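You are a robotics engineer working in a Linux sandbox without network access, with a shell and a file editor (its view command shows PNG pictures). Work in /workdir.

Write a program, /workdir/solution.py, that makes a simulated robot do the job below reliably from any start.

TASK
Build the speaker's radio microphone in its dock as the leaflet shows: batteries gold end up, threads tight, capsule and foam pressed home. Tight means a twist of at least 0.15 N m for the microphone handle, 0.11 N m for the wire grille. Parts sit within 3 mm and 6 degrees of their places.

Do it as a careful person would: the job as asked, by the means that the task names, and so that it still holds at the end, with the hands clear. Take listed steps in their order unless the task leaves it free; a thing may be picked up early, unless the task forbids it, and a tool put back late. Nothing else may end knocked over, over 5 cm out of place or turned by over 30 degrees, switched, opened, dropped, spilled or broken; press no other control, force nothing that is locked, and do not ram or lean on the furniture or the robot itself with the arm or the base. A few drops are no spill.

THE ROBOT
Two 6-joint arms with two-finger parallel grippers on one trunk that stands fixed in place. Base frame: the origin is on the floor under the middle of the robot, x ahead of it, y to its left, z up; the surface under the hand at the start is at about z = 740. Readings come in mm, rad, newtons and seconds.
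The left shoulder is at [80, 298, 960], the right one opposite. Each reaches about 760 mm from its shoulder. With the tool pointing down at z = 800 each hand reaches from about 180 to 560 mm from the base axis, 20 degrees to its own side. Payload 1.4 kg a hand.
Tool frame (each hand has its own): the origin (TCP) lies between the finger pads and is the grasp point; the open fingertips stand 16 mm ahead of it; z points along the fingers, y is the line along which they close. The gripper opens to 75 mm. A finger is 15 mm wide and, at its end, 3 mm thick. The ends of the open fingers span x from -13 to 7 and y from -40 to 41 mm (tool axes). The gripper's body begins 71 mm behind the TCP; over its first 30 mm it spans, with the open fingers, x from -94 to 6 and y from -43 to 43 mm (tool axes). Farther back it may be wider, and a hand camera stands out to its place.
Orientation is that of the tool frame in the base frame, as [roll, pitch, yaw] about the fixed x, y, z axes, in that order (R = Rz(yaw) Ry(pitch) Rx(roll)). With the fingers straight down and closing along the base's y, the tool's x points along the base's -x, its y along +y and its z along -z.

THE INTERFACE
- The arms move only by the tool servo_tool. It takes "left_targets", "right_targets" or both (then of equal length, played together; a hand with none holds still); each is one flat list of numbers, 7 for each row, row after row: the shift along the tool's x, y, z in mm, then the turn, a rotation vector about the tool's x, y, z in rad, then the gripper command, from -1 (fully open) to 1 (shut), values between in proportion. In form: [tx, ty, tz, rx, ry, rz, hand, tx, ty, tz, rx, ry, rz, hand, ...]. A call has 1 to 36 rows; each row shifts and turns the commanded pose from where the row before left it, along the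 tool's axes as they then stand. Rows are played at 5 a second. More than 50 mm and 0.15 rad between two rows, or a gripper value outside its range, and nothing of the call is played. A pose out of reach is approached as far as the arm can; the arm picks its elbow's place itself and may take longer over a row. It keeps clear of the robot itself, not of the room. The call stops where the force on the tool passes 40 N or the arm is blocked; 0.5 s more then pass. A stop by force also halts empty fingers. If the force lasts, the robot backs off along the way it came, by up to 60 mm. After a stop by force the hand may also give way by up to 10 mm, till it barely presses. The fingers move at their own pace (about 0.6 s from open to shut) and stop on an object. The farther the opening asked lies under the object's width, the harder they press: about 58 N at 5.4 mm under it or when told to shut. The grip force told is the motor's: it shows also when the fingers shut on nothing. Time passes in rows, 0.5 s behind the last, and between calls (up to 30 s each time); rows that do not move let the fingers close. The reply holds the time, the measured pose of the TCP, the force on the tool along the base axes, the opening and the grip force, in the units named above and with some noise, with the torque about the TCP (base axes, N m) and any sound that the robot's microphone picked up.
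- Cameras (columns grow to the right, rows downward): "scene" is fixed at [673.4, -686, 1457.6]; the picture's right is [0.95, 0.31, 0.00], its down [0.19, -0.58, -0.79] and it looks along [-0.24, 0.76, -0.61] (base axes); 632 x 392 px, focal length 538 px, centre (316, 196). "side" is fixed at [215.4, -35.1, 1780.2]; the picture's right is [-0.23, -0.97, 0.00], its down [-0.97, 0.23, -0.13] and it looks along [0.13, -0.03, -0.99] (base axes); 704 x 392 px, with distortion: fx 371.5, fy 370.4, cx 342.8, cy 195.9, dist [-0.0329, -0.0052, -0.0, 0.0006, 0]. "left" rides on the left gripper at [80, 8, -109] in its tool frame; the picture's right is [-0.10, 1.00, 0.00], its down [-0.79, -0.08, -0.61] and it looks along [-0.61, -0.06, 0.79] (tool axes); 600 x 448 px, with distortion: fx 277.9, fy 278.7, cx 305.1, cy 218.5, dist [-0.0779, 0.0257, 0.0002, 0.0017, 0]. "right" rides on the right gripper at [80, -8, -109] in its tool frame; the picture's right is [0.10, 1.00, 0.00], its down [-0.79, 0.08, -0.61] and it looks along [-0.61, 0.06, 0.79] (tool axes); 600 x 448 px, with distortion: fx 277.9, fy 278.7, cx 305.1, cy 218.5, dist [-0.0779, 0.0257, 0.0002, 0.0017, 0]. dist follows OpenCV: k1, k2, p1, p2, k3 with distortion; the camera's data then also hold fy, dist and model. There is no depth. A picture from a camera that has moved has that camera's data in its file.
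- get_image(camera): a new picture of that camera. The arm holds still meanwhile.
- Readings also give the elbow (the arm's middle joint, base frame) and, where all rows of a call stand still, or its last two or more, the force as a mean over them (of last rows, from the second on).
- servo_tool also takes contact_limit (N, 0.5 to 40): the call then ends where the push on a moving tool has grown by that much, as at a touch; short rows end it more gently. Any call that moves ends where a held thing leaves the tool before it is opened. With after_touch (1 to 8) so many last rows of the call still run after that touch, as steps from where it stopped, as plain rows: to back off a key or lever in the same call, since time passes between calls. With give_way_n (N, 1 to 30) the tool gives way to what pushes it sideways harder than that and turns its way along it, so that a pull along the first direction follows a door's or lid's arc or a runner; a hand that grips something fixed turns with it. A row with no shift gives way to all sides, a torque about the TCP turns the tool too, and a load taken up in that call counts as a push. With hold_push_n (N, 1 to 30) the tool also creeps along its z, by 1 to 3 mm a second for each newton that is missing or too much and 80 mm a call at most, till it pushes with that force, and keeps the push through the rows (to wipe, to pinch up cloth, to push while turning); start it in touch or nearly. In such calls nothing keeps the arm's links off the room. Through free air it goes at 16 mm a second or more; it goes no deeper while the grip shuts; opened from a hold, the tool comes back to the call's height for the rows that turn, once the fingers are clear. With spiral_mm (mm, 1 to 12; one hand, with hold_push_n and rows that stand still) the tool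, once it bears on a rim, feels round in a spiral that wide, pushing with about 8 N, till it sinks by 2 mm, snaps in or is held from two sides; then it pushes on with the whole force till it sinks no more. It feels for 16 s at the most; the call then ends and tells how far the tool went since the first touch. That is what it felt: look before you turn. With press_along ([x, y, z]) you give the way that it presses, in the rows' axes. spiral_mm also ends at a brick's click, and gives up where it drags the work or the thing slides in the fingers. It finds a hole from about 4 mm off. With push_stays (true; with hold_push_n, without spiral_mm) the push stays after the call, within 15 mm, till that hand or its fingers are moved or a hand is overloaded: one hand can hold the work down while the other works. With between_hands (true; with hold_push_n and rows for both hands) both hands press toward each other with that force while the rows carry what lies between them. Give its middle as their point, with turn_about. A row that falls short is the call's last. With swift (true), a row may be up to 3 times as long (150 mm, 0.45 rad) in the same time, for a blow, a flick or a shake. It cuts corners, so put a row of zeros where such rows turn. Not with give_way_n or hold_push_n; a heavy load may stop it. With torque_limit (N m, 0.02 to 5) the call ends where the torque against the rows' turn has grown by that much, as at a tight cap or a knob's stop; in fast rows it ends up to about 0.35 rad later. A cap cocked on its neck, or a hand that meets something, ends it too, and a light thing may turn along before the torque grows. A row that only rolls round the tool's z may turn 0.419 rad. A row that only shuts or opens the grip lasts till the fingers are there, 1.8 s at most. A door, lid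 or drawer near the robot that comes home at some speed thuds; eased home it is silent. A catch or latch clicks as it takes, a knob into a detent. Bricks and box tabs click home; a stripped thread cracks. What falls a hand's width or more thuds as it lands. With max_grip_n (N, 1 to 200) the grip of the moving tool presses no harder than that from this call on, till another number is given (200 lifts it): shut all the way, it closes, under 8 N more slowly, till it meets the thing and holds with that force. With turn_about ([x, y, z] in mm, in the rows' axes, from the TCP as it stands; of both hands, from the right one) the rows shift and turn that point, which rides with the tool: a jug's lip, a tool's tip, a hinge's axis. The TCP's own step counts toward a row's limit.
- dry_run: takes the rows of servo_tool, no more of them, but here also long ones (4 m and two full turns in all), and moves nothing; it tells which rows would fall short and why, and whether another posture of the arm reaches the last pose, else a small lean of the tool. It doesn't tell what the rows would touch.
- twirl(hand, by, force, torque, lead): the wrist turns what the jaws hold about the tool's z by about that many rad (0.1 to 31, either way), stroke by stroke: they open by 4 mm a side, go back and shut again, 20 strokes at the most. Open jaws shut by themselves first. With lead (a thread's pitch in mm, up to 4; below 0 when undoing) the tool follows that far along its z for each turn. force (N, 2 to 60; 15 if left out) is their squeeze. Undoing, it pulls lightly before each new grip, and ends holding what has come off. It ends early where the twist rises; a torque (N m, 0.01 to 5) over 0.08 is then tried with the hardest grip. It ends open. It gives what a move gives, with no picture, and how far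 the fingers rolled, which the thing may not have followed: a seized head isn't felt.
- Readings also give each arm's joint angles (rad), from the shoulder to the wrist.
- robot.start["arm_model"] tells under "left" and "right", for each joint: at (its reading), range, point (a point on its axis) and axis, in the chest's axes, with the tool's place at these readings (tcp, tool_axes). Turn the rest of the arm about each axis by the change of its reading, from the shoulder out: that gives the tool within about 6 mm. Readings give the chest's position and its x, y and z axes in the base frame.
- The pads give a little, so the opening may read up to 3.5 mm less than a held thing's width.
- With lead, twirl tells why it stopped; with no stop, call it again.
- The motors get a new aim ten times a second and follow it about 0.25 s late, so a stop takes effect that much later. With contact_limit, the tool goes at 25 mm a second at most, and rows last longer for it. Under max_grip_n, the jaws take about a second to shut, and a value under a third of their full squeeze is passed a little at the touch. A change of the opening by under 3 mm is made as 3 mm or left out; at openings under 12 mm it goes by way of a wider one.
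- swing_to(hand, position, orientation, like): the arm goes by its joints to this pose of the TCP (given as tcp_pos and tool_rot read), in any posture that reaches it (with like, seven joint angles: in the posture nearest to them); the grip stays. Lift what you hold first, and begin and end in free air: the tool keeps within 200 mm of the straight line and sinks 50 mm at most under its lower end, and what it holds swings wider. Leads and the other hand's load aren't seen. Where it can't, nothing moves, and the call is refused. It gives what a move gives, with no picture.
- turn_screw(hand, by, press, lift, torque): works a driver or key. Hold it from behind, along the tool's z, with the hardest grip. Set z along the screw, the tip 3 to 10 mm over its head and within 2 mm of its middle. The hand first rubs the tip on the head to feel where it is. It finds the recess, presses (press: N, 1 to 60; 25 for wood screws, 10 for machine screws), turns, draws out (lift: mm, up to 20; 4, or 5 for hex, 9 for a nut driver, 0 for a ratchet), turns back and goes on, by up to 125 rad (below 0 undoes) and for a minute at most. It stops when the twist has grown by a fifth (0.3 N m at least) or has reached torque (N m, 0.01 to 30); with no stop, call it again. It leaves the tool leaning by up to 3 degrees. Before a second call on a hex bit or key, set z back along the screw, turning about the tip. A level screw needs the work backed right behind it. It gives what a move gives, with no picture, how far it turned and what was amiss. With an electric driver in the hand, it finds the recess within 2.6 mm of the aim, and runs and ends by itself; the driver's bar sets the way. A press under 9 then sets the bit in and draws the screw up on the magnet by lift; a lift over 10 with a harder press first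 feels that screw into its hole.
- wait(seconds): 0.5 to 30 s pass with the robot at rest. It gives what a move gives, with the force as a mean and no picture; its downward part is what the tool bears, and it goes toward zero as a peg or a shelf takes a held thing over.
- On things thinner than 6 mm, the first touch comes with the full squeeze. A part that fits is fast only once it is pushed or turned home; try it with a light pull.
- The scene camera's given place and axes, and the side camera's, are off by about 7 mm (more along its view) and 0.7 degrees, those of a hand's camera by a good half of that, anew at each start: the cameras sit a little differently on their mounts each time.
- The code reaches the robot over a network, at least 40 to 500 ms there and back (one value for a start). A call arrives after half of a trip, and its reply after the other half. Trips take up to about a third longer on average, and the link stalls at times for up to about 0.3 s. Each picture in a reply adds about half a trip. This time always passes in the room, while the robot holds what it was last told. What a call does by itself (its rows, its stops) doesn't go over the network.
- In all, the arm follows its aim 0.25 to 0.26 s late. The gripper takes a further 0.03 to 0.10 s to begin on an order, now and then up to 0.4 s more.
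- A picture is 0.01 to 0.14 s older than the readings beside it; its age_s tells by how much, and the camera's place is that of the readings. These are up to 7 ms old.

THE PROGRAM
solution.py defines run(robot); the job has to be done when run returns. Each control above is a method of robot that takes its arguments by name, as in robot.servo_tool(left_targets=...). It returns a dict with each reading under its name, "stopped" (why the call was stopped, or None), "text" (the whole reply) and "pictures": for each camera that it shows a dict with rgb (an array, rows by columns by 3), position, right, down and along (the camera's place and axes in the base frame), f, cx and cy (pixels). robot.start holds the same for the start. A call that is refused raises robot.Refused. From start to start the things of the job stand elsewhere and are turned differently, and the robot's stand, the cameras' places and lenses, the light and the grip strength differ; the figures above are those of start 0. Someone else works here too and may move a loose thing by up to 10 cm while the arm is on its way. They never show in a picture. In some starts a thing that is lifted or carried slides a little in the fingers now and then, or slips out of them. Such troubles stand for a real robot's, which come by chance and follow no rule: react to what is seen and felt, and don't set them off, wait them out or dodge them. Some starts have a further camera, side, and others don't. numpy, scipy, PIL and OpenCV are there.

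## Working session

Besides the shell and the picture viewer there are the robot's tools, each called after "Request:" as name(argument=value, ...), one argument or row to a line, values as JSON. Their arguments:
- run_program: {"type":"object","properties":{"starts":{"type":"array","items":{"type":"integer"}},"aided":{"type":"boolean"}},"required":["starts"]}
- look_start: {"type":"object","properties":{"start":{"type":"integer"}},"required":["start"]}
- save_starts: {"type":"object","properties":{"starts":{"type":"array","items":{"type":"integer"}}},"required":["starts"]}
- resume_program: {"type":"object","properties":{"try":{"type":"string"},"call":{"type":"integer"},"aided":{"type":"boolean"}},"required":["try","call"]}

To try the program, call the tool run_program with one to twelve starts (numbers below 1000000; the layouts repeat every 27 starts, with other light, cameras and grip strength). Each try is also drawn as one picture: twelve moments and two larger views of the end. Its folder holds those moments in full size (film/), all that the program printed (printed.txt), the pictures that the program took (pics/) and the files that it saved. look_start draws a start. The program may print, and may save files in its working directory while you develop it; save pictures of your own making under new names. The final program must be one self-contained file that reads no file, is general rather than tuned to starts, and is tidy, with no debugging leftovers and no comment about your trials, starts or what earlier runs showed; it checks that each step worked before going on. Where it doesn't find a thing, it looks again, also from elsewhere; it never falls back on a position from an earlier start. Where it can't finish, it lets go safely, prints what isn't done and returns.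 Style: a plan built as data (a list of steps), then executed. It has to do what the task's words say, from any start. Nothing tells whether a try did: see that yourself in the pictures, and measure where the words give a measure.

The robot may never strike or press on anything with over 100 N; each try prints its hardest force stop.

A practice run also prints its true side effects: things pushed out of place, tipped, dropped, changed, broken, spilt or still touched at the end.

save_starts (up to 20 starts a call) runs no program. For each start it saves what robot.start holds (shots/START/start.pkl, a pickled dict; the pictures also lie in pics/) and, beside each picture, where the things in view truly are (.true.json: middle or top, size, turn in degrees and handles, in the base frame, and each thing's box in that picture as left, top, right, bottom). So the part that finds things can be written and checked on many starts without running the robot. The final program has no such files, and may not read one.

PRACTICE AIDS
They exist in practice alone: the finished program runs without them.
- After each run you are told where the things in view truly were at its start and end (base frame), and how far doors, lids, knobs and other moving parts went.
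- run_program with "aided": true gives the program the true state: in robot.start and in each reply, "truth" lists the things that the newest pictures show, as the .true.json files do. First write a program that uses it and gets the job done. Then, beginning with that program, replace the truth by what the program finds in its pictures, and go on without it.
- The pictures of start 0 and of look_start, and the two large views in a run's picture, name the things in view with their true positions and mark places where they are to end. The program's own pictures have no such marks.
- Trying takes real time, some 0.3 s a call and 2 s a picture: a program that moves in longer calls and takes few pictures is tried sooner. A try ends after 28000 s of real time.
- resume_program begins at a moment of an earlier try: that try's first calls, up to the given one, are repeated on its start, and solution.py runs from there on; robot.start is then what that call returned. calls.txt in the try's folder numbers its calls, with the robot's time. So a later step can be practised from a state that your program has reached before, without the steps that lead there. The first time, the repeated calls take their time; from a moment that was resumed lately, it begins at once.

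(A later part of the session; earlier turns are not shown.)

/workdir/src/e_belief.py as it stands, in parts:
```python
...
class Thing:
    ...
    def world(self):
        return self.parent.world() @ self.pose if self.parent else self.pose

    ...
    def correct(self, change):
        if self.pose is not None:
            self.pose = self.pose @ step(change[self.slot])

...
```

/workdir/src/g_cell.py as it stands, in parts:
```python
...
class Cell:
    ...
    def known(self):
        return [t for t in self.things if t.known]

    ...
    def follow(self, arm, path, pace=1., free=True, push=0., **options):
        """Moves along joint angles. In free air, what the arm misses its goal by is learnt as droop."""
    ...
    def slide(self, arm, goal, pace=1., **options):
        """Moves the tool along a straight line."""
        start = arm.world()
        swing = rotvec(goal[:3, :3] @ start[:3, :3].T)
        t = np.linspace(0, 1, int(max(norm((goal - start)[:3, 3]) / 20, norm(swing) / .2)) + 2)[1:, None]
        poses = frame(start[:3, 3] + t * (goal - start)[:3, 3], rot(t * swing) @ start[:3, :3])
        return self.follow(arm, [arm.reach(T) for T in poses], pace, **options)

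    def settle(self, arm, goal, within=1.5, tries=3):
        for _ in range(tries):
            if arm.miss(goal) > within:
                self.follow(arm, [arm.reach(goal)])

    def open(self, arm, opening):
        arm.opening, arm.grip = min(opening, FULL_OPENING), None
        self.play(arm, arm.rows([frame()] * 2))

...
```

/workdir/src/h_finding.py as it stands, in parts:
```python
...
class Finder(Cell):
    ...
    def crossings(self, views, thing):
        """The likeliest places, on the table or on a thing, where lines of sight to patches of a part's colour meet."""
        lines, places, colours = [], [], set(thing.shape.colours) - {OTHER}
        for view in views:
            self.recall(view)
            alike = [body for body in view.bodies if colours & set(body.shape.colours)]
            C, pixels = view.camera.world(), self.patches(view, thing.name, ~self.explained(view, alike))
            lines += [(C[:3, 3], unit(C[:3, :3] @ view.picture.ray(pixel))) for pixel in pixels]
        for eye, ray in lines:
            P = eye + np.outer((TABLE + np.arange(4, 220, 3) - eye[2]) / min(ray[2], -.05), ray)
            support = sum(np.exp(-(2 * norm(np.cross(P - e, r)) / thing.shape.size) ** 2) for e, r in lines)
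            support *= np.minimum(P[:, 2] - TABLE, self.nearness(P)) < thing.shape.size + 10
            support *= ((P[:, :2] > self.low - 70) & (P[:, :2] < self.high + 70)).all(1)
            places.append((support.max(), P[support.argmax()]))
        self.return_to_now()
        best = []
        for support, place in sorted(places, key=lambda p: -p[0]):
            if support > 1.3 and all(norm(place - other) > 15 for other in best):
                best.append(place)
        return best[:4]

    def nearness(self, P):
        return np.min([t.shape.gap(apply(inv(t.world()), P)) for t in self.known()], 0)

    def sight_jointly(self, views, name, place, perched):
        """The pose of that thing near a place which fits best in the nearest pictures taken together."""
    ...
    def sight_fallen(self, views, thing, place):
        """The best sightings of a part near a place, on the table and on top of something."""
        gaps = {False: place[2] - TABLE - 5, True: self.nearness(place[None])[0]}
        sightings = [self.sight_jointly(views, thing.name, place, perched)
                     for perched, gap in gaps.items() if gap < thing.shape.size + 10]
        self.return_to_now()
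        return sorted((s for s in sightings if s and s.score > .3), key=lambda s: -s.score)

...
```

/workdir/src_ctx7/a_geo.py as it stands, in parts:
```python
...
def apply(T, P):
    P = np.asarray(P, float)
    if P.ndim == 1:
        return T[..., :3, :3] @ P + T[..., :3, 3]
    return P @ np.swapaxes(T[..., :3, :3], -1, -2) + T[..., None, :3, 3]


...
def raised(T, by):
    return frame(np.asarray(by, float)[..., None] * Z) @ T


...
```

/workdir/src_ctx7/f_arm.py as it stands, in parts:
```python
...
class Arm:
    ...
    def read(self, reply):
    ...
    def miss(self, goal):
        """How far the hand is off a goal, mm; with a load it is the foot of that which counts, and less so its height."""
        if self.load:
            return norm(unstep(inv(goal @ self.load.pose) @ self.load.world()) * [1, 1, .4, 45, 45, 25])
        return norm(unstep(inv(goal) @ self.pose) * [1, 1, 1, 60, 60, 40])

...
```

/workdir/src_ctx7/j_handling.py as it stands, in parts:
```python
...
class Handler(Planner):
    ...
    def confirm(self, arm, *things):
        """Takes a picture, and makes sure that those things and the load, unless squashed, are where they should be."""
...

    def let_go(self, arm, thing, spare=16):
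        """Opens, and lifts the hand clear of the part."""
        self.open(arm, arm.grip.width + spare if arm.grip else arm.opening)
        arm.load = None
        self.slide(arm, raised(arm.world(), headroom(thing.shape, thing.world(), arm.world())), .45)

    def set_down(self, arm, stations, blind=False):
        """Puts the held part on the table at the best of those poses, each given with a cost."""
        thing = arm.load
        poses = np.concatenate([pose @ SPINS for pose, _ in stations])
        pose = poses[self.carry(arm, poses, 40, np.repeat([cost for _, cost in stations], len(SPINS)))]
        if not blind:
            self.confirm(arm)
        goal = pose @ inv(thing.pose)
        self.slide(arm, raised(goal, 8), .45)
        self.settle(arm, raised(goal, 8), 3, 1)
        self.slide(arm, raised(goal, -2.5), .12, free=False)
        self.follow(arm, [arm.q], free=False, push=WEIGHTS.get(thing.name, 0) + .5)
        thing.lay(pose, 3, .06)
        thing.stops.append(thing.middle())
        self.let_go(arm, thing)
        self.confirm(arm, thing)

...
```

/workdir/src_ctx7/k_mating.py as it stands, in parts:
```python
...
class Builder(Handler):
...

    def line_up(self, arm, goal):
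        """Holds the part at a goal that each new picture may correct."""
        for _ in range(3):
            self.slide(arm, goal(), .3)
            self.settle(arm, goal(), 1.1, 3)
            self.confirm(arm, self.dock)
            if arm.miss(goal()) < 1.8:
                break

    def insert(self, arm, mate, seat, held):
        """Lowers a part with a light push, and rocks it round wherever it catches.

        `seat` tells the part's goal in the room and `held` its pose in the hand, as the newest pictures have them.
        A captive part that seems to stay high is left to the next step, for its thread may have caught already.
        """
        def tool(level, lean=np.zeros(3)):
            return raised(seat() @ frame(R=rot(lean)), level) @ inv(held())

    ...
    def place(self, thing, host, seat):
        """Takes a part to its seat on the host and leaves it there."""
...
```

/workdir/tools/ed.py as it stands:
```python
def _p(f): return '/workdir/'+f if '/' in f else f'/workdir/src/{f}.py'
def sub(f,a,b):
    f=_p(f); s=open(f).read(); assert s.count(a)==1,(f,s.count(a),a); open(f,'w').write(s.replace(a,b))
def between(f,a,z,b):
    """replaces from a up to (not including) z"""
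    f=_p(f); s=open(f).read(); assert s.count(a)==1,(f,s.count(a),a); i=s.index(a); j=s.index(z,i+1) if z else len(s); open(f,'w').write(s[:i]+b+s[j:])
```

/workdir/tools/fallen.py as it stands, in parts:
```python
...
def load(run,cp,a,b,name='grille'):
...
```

```bash
cd /workdir && python3 - <<'E'
exec(open('/workdir/tools/drops.py').read())
for run,cases in (('040_start20',[(123,0),(159,1)]),('040_start21',[(91,0),(125,0),(159,1),(206,1),(224,1)]),('039_start19',[(165,0),(200,0),(236,1),(300,0),(334,1),(350,0),(400,0),(487,0)])):
    L=pickle.load(open(f'runs/{run}/log.pkl','rb'))
    for i,ok in cases:
        side=L[i][1]['camera']; r=L[i+3][2]; R=Rotation.from_euler('xyz',r[side+'_tool_rot']).as_matrix()
        print(run,i,'stayed' if ok else 'rolled','closing tilt %.0f tool tilt %.0f'%(np.degrees(np.arcsin(R[2,1])),np.degrees(np.arccos(-R[2,2]))),'xz %.2f'%R[2,0],[ (np.round(L[j][2][side+'_tcp_pos']).tolist(),round(L[j][2][side+'_force'][2],1)) for j in range(i+1,i+5) if L[j][0]!='get_image'])
    del L
E
```

```text
040_start20 123 rolled closing tilt 1 tool tilt 37 xz 0.60 [([301.0, -124.0, 794.0], -0.6), ([300.0, -123.0, 789.0], 3.3), ([300.0, -123.0, 790.0], 0.9), ([300.0, -123.0, 789.0], 0.6)]
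040_start20 159 stayed closing tilt 13 tool tilt 54 xz -0.77 [([300.0, -134.0, 791.0], 0.5), ([300.0, -129.0, 784.0], 4.1), ([300.0, -129.0, 785.0], -0.4), ([299.0, -129.0, 783.0], -1.0)]
040_start21 91 rolled closing tilt 13 tool tilt 39 xz 0.59 [([398.0, -82.0, 801.0], -0.5), ([399.0, -82.0, 796.0], 0.5), ([399.0, -83.0, 796.0], 1.3), ([399.0, -82.0, 793.0], -0.6)]
040_start21 125 rolled closing tilt -3 tool tilt 52 xz 0.78 [([400.0, -85.0, 795.0], 0.3), ([403.0, -84.0, 788.0], 0.7), ([404.0, -84.0, 788.0], 0.2), ([406.0, -83.0, 787.0], -0.6)]
040_start21 159 stayed closing tilt -5 tool tilt 54 xz 0.81 [([407.0, -93.0, 796.0], 0.0), ([406.0, -89.0, 792.0], 1.9), ([406.0, -88.0, 792.0], 0.8), ([406.0, -88.0, 792.0], -0.2)]
040_start21 206 stayed closing tilt 1 tool tilt 13 xz 0.22 [([401.0, -75.0, 791.0], 0.1), ([403.0, -77.0, 784.0], -0.8), ([403.0, -77.0, 784.0], -0.1), ([404.0, -78.0, 785.0], 0.8)]
040_start21 224 stayed closing tilt -1 tool tilt 22 xz 0.37 [([402.0, -82.0, 795.0], -0.9), ([401.0, -82.0, 787.0], 0.4), ([401.0, -82.0, 788.0], 0.6), ([401.0, -82.0, 787.0], 0.4)]
039_start19 165 rolled closing tilt -1 tool tilt 29 xz 0.48 [([489.0, -134.0, 773.0], 0.2), ([490.0, -134.0, 768.0], 0.6), ([490.0, -133.0, 768.0], 1.2), ([490.0, -133.0, 768.0], 0.0)]
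039_start19 200 rolled closing tilt 2 tool tilt 17 xz 0.28 [([356.0, -240.0, 773.0], 0.4), ([356.0, -241.0, 765.0], 2.3), ([356.0, -241.0, 765.0], 1.9), ([356.0, -241.0, 765.0], 0.1)]
039_start19 236 stayed closing tilt 2 tool tilt 43 xz -0.68 [([320.0, 35.0, 775.0], 0.7), ([323.0, 40.0, 769.0], 1.4), ([323.0, 40.0, 769.0], -0.2), ([323.0, 40.0, 770.0], 1.3)]
039_start19 300 rolled closing tilt -0 tool tilt 44 xz 0.69 [([527.0, -35.0, 790.0], -0.3), ([525.0, -34.0, 781.0], 1.4), ([526.0, -34.0, 781.0], 1.3), ([524.0, -34.0, 781.0], 0.7)]
039_start19 334 stayed closing tilt 2 tool tilt 2 xz 0.02 [([424.0, -229.0, 775.0], -0.2), ([427.0, -228.0, 769.0], 2.8), ([427.0, -228.0, 769.0], 2.3), ([425.0, -228.0, 768.0], 0.4)]
039_start19 350 rolled closing tilt 1 tool tilt 29 xz 0.48 [([491.0, -192.0, 777.0], 0.3), ([490.0, -192.0, 767.0], 2.9), ([490.0, -192.0, 768.0], 1.9), ([488.0, -192.0, 766.0], 0.3)]
039_start19 400 rolled closing tilt 1 tool tilt 24 xz 0.41 [([461.0, -266.0, 766.0], 0.5), ([461.0, -266.0, 761.0], 1.4), ([461.0, -264.0, 761.0], 1.0), ([461.0, -265.0, 761.0], 0.9)]
039_start19 487 rolled closing tilt -13 tool tilt 18 xz 0.20 [([317.0, -47.0, 773.0], 0.4), ([317.0, -48.0, 766.0], 3.4), ([316.0, -47.0, 767.0], 1.9), ([316.0, -49.0, 765.0], 0.5)]
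```

```bash
cd /workdir && cat > /tmp/e.py <<'E'
exec(open('tools/ed.py').read())
between('k_mating','    def line_up(','    def insert(','')
sub('j_handling','''    def let_go(self''','''    def line_up(self, arm, goal):
        """Holds the hand at a goal that each new picture may correct."""
        for _ in range(3):
            self.slide(arm, goal(), .3)
            self.settle(arm, goal(), 1.1, 3)
            self.confirm(arm, self.dock)
            if arm.miss(goal()) < 1.8:
                break

    def let_go(self''')
between('j_handling','''        if not blind:
''','''        thing.lay(pose, 3, .06)''','''        if not blind:
            self.confirm(arm)
        self.slide(arm, raised(pose, 8) @ inv(thing.pose), .45)
        if thing.shape.ball and not blind:
            self.line_up(arm, lambda: raised(pose, 4) @ inv(thing.pose))
        goal = pose @ inv(thing.pose)
        self.settle(arm, raised(goal, 6), 3, 1)
        self.slide(arm, raised(goal, -2.5), .12, free=False, push=thing.shape.ball * 1.5)
        self.follow(arm, [arm.q], free=False, push=WEIGHTS.get(thing.name, 0) + .5)
''')
sub('j_handling',"self.confirm(arm, self.dock)\n            if arm.miss","self.confirm(arm, *{self.dock} - {arm.load})\n            if arm.miss")
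sub('j_handling',"self.confirm(arm, *{self.dock} - {arm.load})","self.confirm(arm, self.dock)")
sub('h_finding','''        gaps = {False: place[2] - TABLE - 5, True: self.nearness(place[None])[0]}
        sightings = [self.sight_jointly(views, thing.name, place, perched)
                     for perched, gap in gaps.items() if gap < thing.shape.size + 10]
''','''        high = place[2] > TABLE + thing.shape.size + 15
        sightings = [self.sight_jointly(views, thing.name, place, perched) for perched in (True, False) if perched or not high]
''')
sub('h_finding','''    def nearness(self, P):
        return np.min([t.shape.gap(apply(inv(t.world()), P)) for t in self.known()], 0)

''','')
sub('h_finding','''            support *= np.minimum(P[:, 2] - TABLE, self.nearness(P)) < thing.shape.size + 10
''','''            gaps = [P[:, 2] - TABLE - 15] + [t.shape.gap(apply(inv(t.world()), P)) for t in self.known()]
            support *= np.min(gaps, 0) < thing.shape.size + 5
''')
E
python3 /tmp/e.py; sed -n '/def set_down/,/def shove/p' src/j_handling.py
```

```text
    def set_down(self, arm, stations, blind=False):
        """Puts the held part on the table at the best of those poses, each given with a cost."""
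        thing = arm.load
        poses = np.concatenate([pose @ SPINS for pose, _ in stations])
        pose = poses[self.carry(arm, poses, 40, np.repeat([cost for _, cost in stations], len(SPINS)))]
        if not blind:
            self.confirm(arm)
        self.slide(arm, raised(pose, 8) @ inv(thing.pose), .45)
        if thing.shape.ball and not blind:
            self.line_up(arm, lambda: raised(pose, 4) @ inv(thing.pose))
        goal = pose @ inv(thing.pose)
        self.settle(arm, raised(goal, 6), 3, 1)
        self.slide(arm, raised(goal, -2.5), .12, free=False, push=thing.shape.ball * 1.5)
        self.follow(arm, [arm.q], free=False, push=WEIGHTS.get(thing.name, 0) + .5)
        thing.lay(pose, 3, .06)
        thing.stops.append(thing.middle())
        self.let_go(arm, thing)
        self.confirm(arm, thing)

    def shove(self, thing):
```

Request:
run_program(
  starts=[23,24],
  aided=true,
)

```text
start 23: the program ran to its end; ended at 496 s after 346 calls; force stops 0; side effects: none; picture: runs/041_start23/film.png
truly, at the start (base frame, mm): microphone dock middle [385.0, -111.0, 755.0], turned -19.0 degrees; battery barrel middle [315.0, 93.0, 778.0], turned -136.0 degrees; slim battery middle [297.0, 36.0, 765.0], turned 80.0 degrees; slim battery middle [376.0, 178.0, 765.0], turned -41.0 degrees; six-sided ring middle [507.0, 139.0, 744.0], turned 38.0 degrees; channel ring middle [519.0, -59.0, 744.0], turned 171.0 degrees; microphone handle middle [534.0, 10.0, 760.0], turned -63.0 degrees; microphone capsule middle [534.0, -244.0, 751.0], turned -26.0 degrees; wire grille middle [557.0, -130.0, 766.0], turned -136.0 degrees; foam windscreen middle [385.0, -299.0, 763.0], turned -169.0 degrees; capsule holder middle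 [398.0, -222.0, 748.0], turned -90.0 degrees; cell holder middle [398.0, 63.0, 753.0], turned -90.0 degrees; pizza box inner wall middle [426.0, 318.0, 741.0], turned to 0.0 degrees (shut 90.0, open 0.0); pizza box left front ear middle [315.0, 374.0, 741.0], turned to -0.0 degrees (shut 90.0, open 0.0); pizza box wall top middle [426.0, 346.0, 741.0], turned to -0.0 degrees (shut 90.0, open 0.0); pizza box front wall middle [426.0, 374.0, 741.0], turned to -0.0 degrees (shut 90.0, open 0.0)
truly, at the end (base frame, mm): microphone dock middle [309.0, -102.0, 755.0], turned -76.0 degrees; battery barrel middle [315.0, 93.0, 778.0], turned -136.0 degrees; slim battery middle [297.0, 36.0, 765.0], turned 80.0 degrees; slim battery middle [376.0, 178.0, 765.0], turned -41.0 degrees; six-sided ring middle [507.0, 139.0, 744.0], turned 38.0 degrees; channel ring middle [519.0, -59.0, 744.0], turned 171.0 degrees; microphone handle middle [549.0, 22.0, 760.0], turned 30.0 degrees; microphone capsule middle [534.0, -244.0, 751.0], turned -26.0 degrees; wire grille middle [627.0, -67.0, 766.0], turned -69.0 degrees; foam windscreen middle [385.0, -299.0, 763.0], turned -169.0 degrees; olive pizza middle [628.0, 469.0, 759.0], turned -93.0 degrees; dip middle [628.0, 378.0, 763.0], turned -90.0 degrees; pizza box right front ear middle [538.0, 374.0, 741.0], turned to -0.0 degrees (shut 90.0, open 0.0); pizza box right side middle [538.0, 491.0, 741.0], turned to 0.0 degrees (shut 90.0, open 0.0); pizza box front wall middle [426.0, 374.0, 741.0], turned to -0.0 degrees (shut 90.0, open 0.0); pizza box middle [426.0, 491.0, 741.0], turned 0.0 degrees
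truly, parts that move: pizza box inner wall turns from 90 (shut) to 0 (open) degrees: 0 at the start, 0 to 0 on the way, 0 at the end; pizza box left front ear turns from 90 (shut) to 0 (open) degrees: -0 at the start, -0 to -0 on the way, -0 at the end; pizza box wall top turns from 90 (shut) to 0 (open) degrees: -0 at the start, -0 to -0 on the way, -0 at the end; pizza box front wall turns from 90 (shut) to 0 (open) degrees: -0 at the start, -0 to -0 on the way, -0 at the end; pizza box left side turns from 90 (shut) to 0 (open) degrees: 0 at the start, 0 to 0 on the way, 0 at the end; pizza box right front ear turns from 90 (shut) to 0 (open) degrees: -0 at the start, -0 to -0 on the way, -0 at the end; pizza box left back ear turns from 90 (shut) to 0 (open) degrees: 0 at the start, 0 to 0 on the way, 0 at the end; pizza box right side turns from 90 (shut) to 0 (open) degrees: 0 at the start, 0 to 0 on the way, 0 at the end

start 24: the program ran to its end; ended at 1794 s after 953 calls; force stops 0; side effects: none; picture: runs/041_start24/film.png
truly, at the start (base frame, mm): microphone dock middle [238.0, -2.0, 755.0], turned -160.0 degrees; battery barrel middle [453.0, 15.0, 778.0], turned 179.0 degrees; slim battery middle [499.0, -13.0, 765.0], turned 155.0 degrees; slim battery middle [379.0, -236.0, 765.0], turned -147.0 degrees; six-sided ring middle [472.0, 120.0, 744.0], turned 15.0 degrees; channel ring middle [598.0, -239.0, 744.0], turned -142.0 degrees; microphone handle middle [383.0, 237.0, 760.0], turned 77.0 degrees; microphone capsule middle [208.0, 122.0, 751.0], turned 138.0 degrees; wire grille middle [202.0, -175.0, 766.0], turned 152.0 degrees; foam windscreen middle [449.0, -112.0, 763.0], turned 58.0 degrees; capsule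 holder middle [298.0, -122.0, 748.0], turned -90.0 degrees; cell holder middle [298.0, 163.0, 753.0], turned -90.0 degrees; pizza box inner wall middle [326.0, 418.0, 741.0], turned to 0.0 degrees (shut 90.0, open 0.0); leaflet middle [703.0, 81.0, 873.0], turned -95.0 degrees; pizza box wall top middle [326.0, 446.0, 741.0], turned to -0.0 degrees (shut 90.0, open 0.0); folded blue t-shirt middle [290.0, -487.0, 769.0], turned -89.0 degrees
truly, at the end (base frame, mm): microphone dock middle [238.0, -2.0, 755.0], turned -160.0 degrees; battery barrel middle [453.0, 15.0, 778.0], turned 179.0 degrees; slim battery middle [520.0, 28.0, 747.0], turned 157.0 degrees; slim battery middle [379.0, -236.0, 765.0], turned -147.0 degrees; six-sided ring middle [467.0, 119.0, 744.0], turned 13.0 degrees; channel ring middle [598.0, -239.0, 744.0], turned -142.0 degrees; microphone handle middle [383.0, 237.0, 760.0], turned 77.0 degrees; microphone capsule middle [208.0, 122.0, 751.0], turned 138.0 degrees; wire grille middle [329.0, -78.0, 766.0], turned -99.0 degrees; foam windscreen middle [475.0, -119.0, 763.0], turned 48.0 degrees; capsule holder middle [299.0, -126.0, 748.0], turned -89.0 degrees; pizza box left front ear middle [214.0, 474.0, 741.0], turned to -0.0 degrees (shut 90.0, open 0.0); pizza box left side middle [214.0, 591.0, 741.0], turned to 0.0 degrees (shut 90.0, open 0.0); pizza box front wall middle [326.0, 475.0, 741.0], turned to -0.0 degrees (shut 90.0, open 0.0); pizza box wall top middle [326.0, 446.0, 741.0], turned to -0.0 degrees (shut 90.0, open 0.0); pizza box inner wall middle [326.0, 418.0, 741.0], turned to 0.0 degrees (shut 90.0, open 0.0)
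truly, parts that move: pizza box inner wall turns from 90 (shut) to 0 (open) degrees: 0 at the start, 0 to 0 on the way, 0 at the end; pizza box wall top turns from 90 (shut) to 0 (open) degrees: -0 at the start, -0 to -0 on the way, -0 at the end; pizza box front wall turns from 90 (shut) to 0 (open) degrees: -0 at the start, -0 to -0 on the way, -0 at the end; pizza box right front ear turns from 90 (shut) to 0 (open) degrees: -0 at the start, -0 to -0 on the way, -0 at the end; pizza box left front ear turns from 90 (shut) to 0 (open) degrees: -0 at the start, -0 to -0 on the way, -0 at the end; pizza box left side turns from 90 (shut) to 0 (open) degrees: 0 at the start, 0 to 0 on the way, 0 at the end; pizza box right side turns from 90 (shut) to 0 (open) degrees: 0 at the start, 0 to 0 on the way, 0 at the end
```

```bash
cd /workdir; for s in 23 24; do grep -h "^CYCLE\|Traceback" runs/041_start$s/out.txt | cut -c7-330; echo; done
```

```text
[62] grille d101 h110 | r1 rec272/49s  | true [627, -67, 766] t159 MISSING
[346] grille d39 hNone | UNKNOWN  | true [627, -67, 766] t159 MISSING
[346] grille d220 hNone | UNKNOWN  | true [627, -67, 766] t159 MISSING

[27] grille d251 h231 | l2 rec44/14s  | true [266, -319, 766] t159 err [-1.  0. -0.] t158
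[84] grille d137 hNone | l*15 <the grille is not where it should be> rec40/12s l*15 <something is in the way of the left hand> rec8/1s r*14 <something is in the way of the right hand> rec23/10s r*13 <the grille is not where it should be> rec41/13s  | true [290, -166, 766] t159 err [-1.  0. -0.] t160
[267] grille d0 hNone | l*14 <the grille is not where it should be> rec46/13s r*14 <the grille is not where it should be> rec13/8s l*15 <something is in the way of the left hand> rec14/8s r*16 r*12 r*11 <the right arm was stopped: stopped in row 4 (right hand): th> rec15/8s  | true [302, -116, 779] t92 err [ 1. -0. -1.] t9
[463] grille d270 h197 | r*12 l*11 r1 <the grille is not where it should be> rec13/7s r1 rec42/18s  | true [508, 128, 765] t119 err [-1.  2. -0.] t120
[575] grille d45 h103 | l*13 r5 rec15/10s  | true [301, -124, 779] t80 err [ 2. -2.  0.] t77
[622] grille d0 hNone | r5 OK | true [395, -62, 766] t0 err [ 0. -0.  0.] t0
[643] grille d69 h108 | r1 rec15/10s  | true [282, -79, 766] t159 err [ 2. -0. -0.] t158
[668] grille d60 h102 | r*13 l4 rec20/12s  | true [298, -78, 766] t156 err [ 1.  1. -0.] t157
[737] grille d0 hNone | r*13 <the grille is not where it should be> rec13/7s r*13 <the grille is not where it should be> rec97/50s r*16 <the grille is not where it should be> rec13/8s r*13 <the right arm was stopped: stopped in row 4 (right hand): th> rec15/9s  | true [329, -78, 766] t159 err [ 0.  1. -0.] t160
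```

```bash
cd /workdir && f() { grep -v checkpoint runs/$1/out.txt | cut -c1-150 | awk "/CYCLE \[$2\]/{p=1} /CYCLE \[$3\]/{p=0} p" | grep -v "review\|survey"; }; grep "joint\|survey" runs/041_start23/out.txt | head -20; f 041_start24 27 463 | grep -v "^  \[.*w6[789]\|joint" | sed 's/z\[.*//' | head -70
```

```text
  [44] survey: 12 views, missing []
   joint 0.48 [626.4 361.8 765. ] 757.5 tilt 54
   joint 0.38 [626.4 361.8 765. ] None tilt 79
   joint 0.44 [608.2 363.1 768. ] 759.0 tilt 36
   joint 0.37 [608.2 363.1 768. ] None tilt 159
   joint 0.39 [581.1 362.5 786. ] None tilt 140
   joint 0.32 [581.1 362.5 786. ] 778.5 tilt 54
   joint 0.33 [601.8 363.3 774. ] None tilt 140
   joint 0.33 [601.8 363.3 774. ] 792.0 tilt 144
   joint 0.39 [581.8 362.3 786. ] None tilt 140
   joint 0.31 [581.8 362.3 786. ] 778.5 tilt 54
   joint 0.34 [602.6 363.2 774. ] 792.0 tilt 144
   joint 0.33 [602.6 363.2 774. ] None tilt 140
  [346] survey: 39 views, missing ['grille']
CYCLE [27] grille d251 h231 | l2 rec44/14s  | true [266, -319, 766] t159 err [-1.  0. -0.] t158
  pick grille left cost 15.2 opening 67 direct False
  [95] l w47.2 grille:0.66/127/1.0 est [ 269.5 -310.3  813.7] t157.3 y-147 | [268.0, -315.0, 812.0] t160 y172.0 
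  [98] l w47.2 grille:0.72/127/1.0 est [ 304.2 -115.2  817.2] t70.7 y-59 | [303.0, -119.0, 816.0] t71 y-40.0 
  [104] l w47.2 grille:0.68/125/1.0 dock:0.60/452/0.7 est [ 303.8 -116.6  782.9] t70.0 y-60 | [303.0, -121.0, 782.0] t71 y-40.0 
  [109] l w47.2 grille:0.68/125/1.0 dock:0.59/454/0.7 est [ 301.8 -116.3  782.8] t70.1 y-60 | [301.0, -120.0, 782.0] t71 y-40.0 
  [117] l w63.3 grille:0.01/98/1.0 est [ 301.7 -116.3  777.4] t70.3 y-60 | [297.0, -173.0, 766.0] t140 y-59.0 
setback the grille is not where it should be
  pick grille left cost 15.3 opening 67 direct False
  [160] l w66.8 grille:0.71/212/1.0 est [ 298.3 -168.7  765.5] t138.9 y-31 | [297.0, -173.0, 766.0] t140 y-59.0 
setback something is in the way of the left hand
  pick grille right cost 14.5 opening 67 direct False
  [175] r w66.8 grille:0.49/199/1.0 est [ 297.2 -173.5  765.6] t139.0 y-32 | [297.0, -176.0, 766.0] t140 y-34.0 
setback something is in the way of the right hand
  pick grille right cost 12.9 opening 67 direct False
  [205] r w66.8 grille:0.68/105/1.0 est [ 303.  -171.9  764.9] t118.4 y22 | [302.0, -175.0, 765.0] t119 y-44.0 
  [208] r w66.8 grille:0.71/130/1.0 est [ 302.9 -171.9  765. ] t118.4 y22 | [302.0, -175.0, 765.0] t119 y-44.0 
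  [212] r w47.6 grille:0.62/123/1.0 est [ 302.3 -172.4  810. ] t118.6 y22 | [303.0, -175.0, 811.0] t119 y-44.0 
  [214] r w47.6 grille:0.63/125/1.0 est [ 301.7 -112.5  814.5] t70.8 y-62 | [301.0, -115.0, 814.0] t71 y-22.0 
  [218] r w47.6 grille:0.78/122/1.0 dock:0.64/94/0.2 est [ 300.2 -115.7  782. ] t70.0 y-63 | [300.0, -118.0, 782.0] t71 y-22.0 
  [226] r w63.3 grille:0.01/102/1.0 est [ 301.2 -115.7  777.6] t70.3 y-63 | [290.0, -166.0, 766.0] t159 y-26.0 
setback the grille is not where it should be
CYCLE [84] grille d137 hNone | l*15 <the grille is not where it should be> rec40/12s l*15 <something is in the way of the left hand> rec8/1s r*14 <som
  pick grille left cost 14.1 opening 67 direct False
  [270] l w66.8 grille:0.71/214/0.9 est [ 290.9 -163.2  765.9] t160.1 y-39 | [290.0, -166.0, 766.0] t159 y-26.0 
  [275] l w66.8 grille:0.61/87/0.7 est [ 290.9 -163.2  765.8] t160.1 y-38 | [290.0, -166.0, 766.0] t159 y-26.0 
  [278] l w46.5 grille:0.72/123/1.0 est [ 290.7 -161.4  811.6] t160.1 y-38 | [289.0, -165.0, 812.0] t159 y-25.0 
  [281] l w46.5 grille:0.80/121/1.0 est [ 302.7 -115.2  816.2] t70.6 y162 | [302.0, -118.0, 815.0] t70 y159.0 
  [286] l w46.5 grille:0.78/119/1.0 dock:0.67/412/0.6 est [ 301.8 -115.4  783.1] t69.7 y163 | [301.0, -118.0, 782.0] t69 y159.0 
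  [294] l w63.3 grille:0.00/92/1.0 est [ 302.3 -115.1  777.4] t70.1 y163 | [270.0, -171.0, 766.0] t140 y10.0 
setback the grille is not where it should be
  pick grille right cost 13.6 opening 67 direct False
  [349] r w46.5 grille:0.69/123/1.0 est [ 271.8 -168.1  817.8] t138.4 y14 | [271.0, -171.0, 818.0] t141 y11.0 
  [352] r w46.2 grille:0.60/117/1.0 est [ 297.9 -120.1  814.1] t70.3 y162 | [297.0, -123.0, 813.0] t70 y165.0 
  [356] r w46.2 grille:0.62/117/1.0 dock:0.66/397/0.8 est [ 300.4 -118.8  782.7] t69.2 y161 | [300.0, -122.0, 782.0] t69 y164.0 
  [364] r w63.3 grille:0.01/95/1.0 est [ 300.6 -119.1  777.4] t69.9 y161 | [388.0, -126.0, 766.0] t140 y132.0 
setback the grille is not where it should be
  pick grille left cost 15.1 opening 67 direct False
  [380] l w66.8 grille:0.67/216/1.0 est [ 388.8 -122.9  765.3] t138.2 y-119 | [388.0, -126.0, 766.0] t140 y132.0 
setback something is in the way of the left hand
  pick grille right cost 16.3 opening 67 direct False
  [403] r w66.8 grille:0.68/255/1.0 est [ 411.6 -125.5  765.6] t179.7 y180 | [411.0, -128.0, 766.0] t180 y97.0 
  [406] r w66.8 grille:0.77/128/1.0 est [ 412.  -125.4  765.3] t179.6 y180 | [411.0, -128.0, 766.0] t180 y97.0 
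  [409] r w47.2 grille:0.76/121/0.9 est [ 411.6 -126.6  818.9] t179.4 y-180 | [410.0, -129.0, 820.0] t179 y97.0 
  [412] r w46.9 grille:0.57/123/0.9 est [ 304.9 -116.1  817.7] t85.4 y-39 | [304.0, -119.0, 819.0] t87 y61.0 
  [415] r w46.9 grille:0.66/124/1.0 dock:0.70/470/1.0 est [ 304.1 -116.4  781.6] t85.0 y-34 | [303.0, -120.0, 783.0] t87 y61.0 
  [420] r w63.0 grille:0.77/176/1.0 est [ 301.7 -115.7  778.1] t87.4 y-38 | [301.0, -119.0, 779.0] t89 y61.0 
  pick grille right cost 11.9 opening 67 direct False
  [422] r w66.8 grille:0.79/110/1.0 est [ 301.6 -115.7  778. ] t87.5 y-39 | [301.0, -119.0, 779.0] t89 y61.0 
  [425] r w66.8 grille:0.71/151/1.0 est [ 301.9 -115.8  778.3] t87.6 y-39 | [301.0, -119.0, 779.0] t89 y61.0 
  [429] r w47.2 grille:0.63/139/0.9 est [ 301.1 -115.8  826. ] t87.4 y-32 | [300.0, -119.0, 826.0] t89 y61.0 
  [431] r w47.2 grille:0.66/141/0.9 est [ 304.5 -115.2  815. ] t70.6 y0 | [304.0, -118.0, 816.0] t73 y88.0 
  [435] r w47.2 grille:0.72/141/0.9 dock:0.59/534/0.9 est [ 303.4 -114.9  781. ] t70.0 y-1 | [302.0, -118.0, 782.0] t72 y88.0 
  [440] r w63.0 grille:0.75/103/1.0 est [ 301.8 -113.8  777.4] t75.9 y-2 | [300.0, -118.0, 779.0] t79 y87.0 
  pick grille right cost 11.5 opening 67 direct False
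  [442] r w66.8 grille:0.69/119/1.0 est [ 301.3 -114.1  777.3] t75.3 y-2 | [300.0, -118.0, 779.0] t79 y87.0 
  [445] r w66.8 grille:0.70/165/1.0 est [ 301.8 -115.1  777.3] t75.2 y-5 | [300.0, -118.0, 779.0] t79 y87.0 
   [448] stopped: stopped in row 4 (right hand): the held thing left the tool; the commanded pose is now the measured one
setback the right arm was stopped: stopped in row 4 (right hand): the held thing left the tool; the commanded pose is now the measured one
CYCLE [267] grille d0 hNone | l*14 <the grille is not where it should be> rec46/13s r*14 <the grille is not where it should be> rec13/8s l*15 <somethi
  pick grille right cost 11.5 opening 67 direct False
  [465] r w66.8 grille:0.71/114/1.0 est [ 303.6 -113.5  777.6] t92.4 y0 | [302.0, -116.0, 779.0] t92 y87.0 
  [468] r w66.8 grille:0.75/158/1.0 est [ 303.3 -113.7  778.9] t92.4 y0 | [302.0, -116.0, 779.0] t92 y87.0 
  [471] r w46.2 grille:0.59/143/0.9 est [ 305.2 -113.8  834.3] t93.3 y4 | [303.0, -117.0, 835.0] t93 y86.0 
  [473] r w46.2 grille:0.61/140/0.9 est [ 303.6 -114.9  817. ] t70.2 y180 | [302.0, -118.0, 817.0] t70 y85.0 
  [476] r w46.2 grille:0.71/144/0.9 dock:0.58/511/0.8 est [ 303.9 -114.2  781.2] t70.1 y179 | [303.0, -117.0, 782.0] t71 y85.0 
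  [481] r w63.0 grille:0.59/108/1.0 est [ 300.1 -115.9  777.3] t67.9 y180 | [298.0, -119.0, 779.0] t92 y95.0 
  pick grille left cost 10.6 opening 67 direct False
  [484] l w66.8 grille:0.55/104/1.0 est [ 299.4 -117.5  777.3] t66.8 y179 | [298.0, -119.0, 779.0] t92 y95.0 
  [489] l w66.8 grille:0.59/133/1.0 est [ 299.1 -117.5  777.3] t66.1 y179 | [298.0, -119.0, 779.0] t92 y95.0 
```

```bash
cd /workdir && python3 - <<'E'
exec(open('/workdir/tools/drops.py').read())
L=pickle.load(open(f'runs/041_start24/log.pkl','rb'))
for i in (160,175,380):
    side=L[i][1]['camera']
    for j in range(i+1,i+8):
        n,k,r=L[j]
        if n=='get_image': break
        R=Rotation.from_euler('xyz',r[side+'_tool_rot']).as_matrix()
        print(j,side[0],len(k.get(side+'_targets',[]))//7,np.round(r[side+'_tcp_pos']),'F',np.round(r[side+'_force']),'tilt %.0f cl %.0f xz %.2f'%(np.degrees(np.arccos(-R[2,2])),np.degrees(np.arcsin(R[2,1])),R[2,0]),np.round(np.array(r[side+'_joint angles'])[JOINTS]*100).astype(int))
    print()
print(L[0][2]['arm_model']['left']['range'])
E
```

```text
161 l 3 [ 304. -170.  787.] F [-1.  0.  1.] tilt 48 cl -34 xz -0.50 [ 88 108 112  58  79 -23]
162 l 2 [ 303. -172.  786.] F [1. 1. 3.] tilt 49 cl -34 xz -0.50 [ 88 109 112  56  78 -22]
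163 l 1 [ 304. -172.  784.] F [-1.  2.  5.] tilt 49 cl -34 xz -0.51 [ 88 109 112  55  78 -22]
164 l 1 [ 304. -172.  784.] F [0. 1. 5.] tilt 49 cl -34 xz -0.51 [ 88 109 112  55  78 -22]
165 l 1 [ 304. -172.  784.] F [-1.  2.  4.] tilt 49 cl -34 xz -0.51 [ 88 109 112  55  78 -22]
166 l 8 [ 303. -169.  830.] F [ 0. -1. -0.] tilt 48 cl -34 xz -0.49 [ 88 102 107  70  79 -23]
167 l 27 [ 203.  492. 1008.] F [0. 0. 0.] tilt 4 cl 3 xz 0.03 [-89   7 165 145 162  -1]

176 r 4 [ 291. -169.  780.] F [-0.  1.  5.] tilt 28 cl -18 xz -0.36 [ 60  54 203  88 195 158]
177 r 2 [ 292. -168.  778.] F [-2.  1.  8.] tilt 28 cl -17 xz -0.36 [ 60  55 203  88 195 158]
178 r 1 [ 292. -168.  778.] F [-1.  2.  8.] tilt 28 cl -17 xz -0.36 [ 60  55 203  88 195 159]
179 r 1 [ 292. -168.  778.] F [0. 2. 8.] tilt 28 cl -17 xz -0.36 [ 60  55 203  87 195 159]
180 r 1 [ 293. -168.  777.] F [0. 0. 8.] tilt 28 cl -17 xz -0.36 [ 60  55 203  87 195 159]
181 r 7 [ 293. -170.  826.] F [ 0. -0.  1.] tilt 28 cl -17 xz -0.36 [ 59  43 198 104 195 159]
182 r 3 [ 271. -130.  900.] F [0. 0. 0.] tilt 19 cl 2 xz -0.32 [ 72   4 209 105 189 181]

381 l 1 [ 384. -122.  826.] F [ 1. -0. -0.] tilt 48 cl 37 xz -0.45 [109  75 166   0 203 -47]
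382 l 1 [ 383. -122.  828.] F [ 0. -2. -2.] tilt 49 cl 36 xz -0.46 [109  74 166  -1 202 -46]
383 l 4 [ 382. -127.  791.] F [0. 2. 0.] tilt 49 cl 36 xz -0.47 [109  84 167 -12 202 -46]
384 l 2 [ 384. -130.  788.] F [-1.  1.  2.] tilt 50 cl 37 xz -0.48 [109  85 167 -15 202 -47]
385 l 1 [ 384. -130.  787.] F [-2.  2.  5.] tilt 50 cl 37 xz -0.48 [110  85 167 -16 203 -47]
386 l 1 [ 384. -130.  787.] F [-2.  1.  6.] tilt 50 cl 37 xz -0.48 [110  85 167 -16 203 -47]
387 l 1 [ 384. -130.  787.] F [-2.  2.  5.] tilt 50 cl 37 xz -0.48 [110  85 167 -16 203 -47]

[[-2.58309, 3.01942], [-1.53589, 2.05949], [0.0, 0.0], [0.03491, 3.05433], [-1.53589, 1.53589], [0.03491, 3.10669], [-2.05949, 2.05949]]
```

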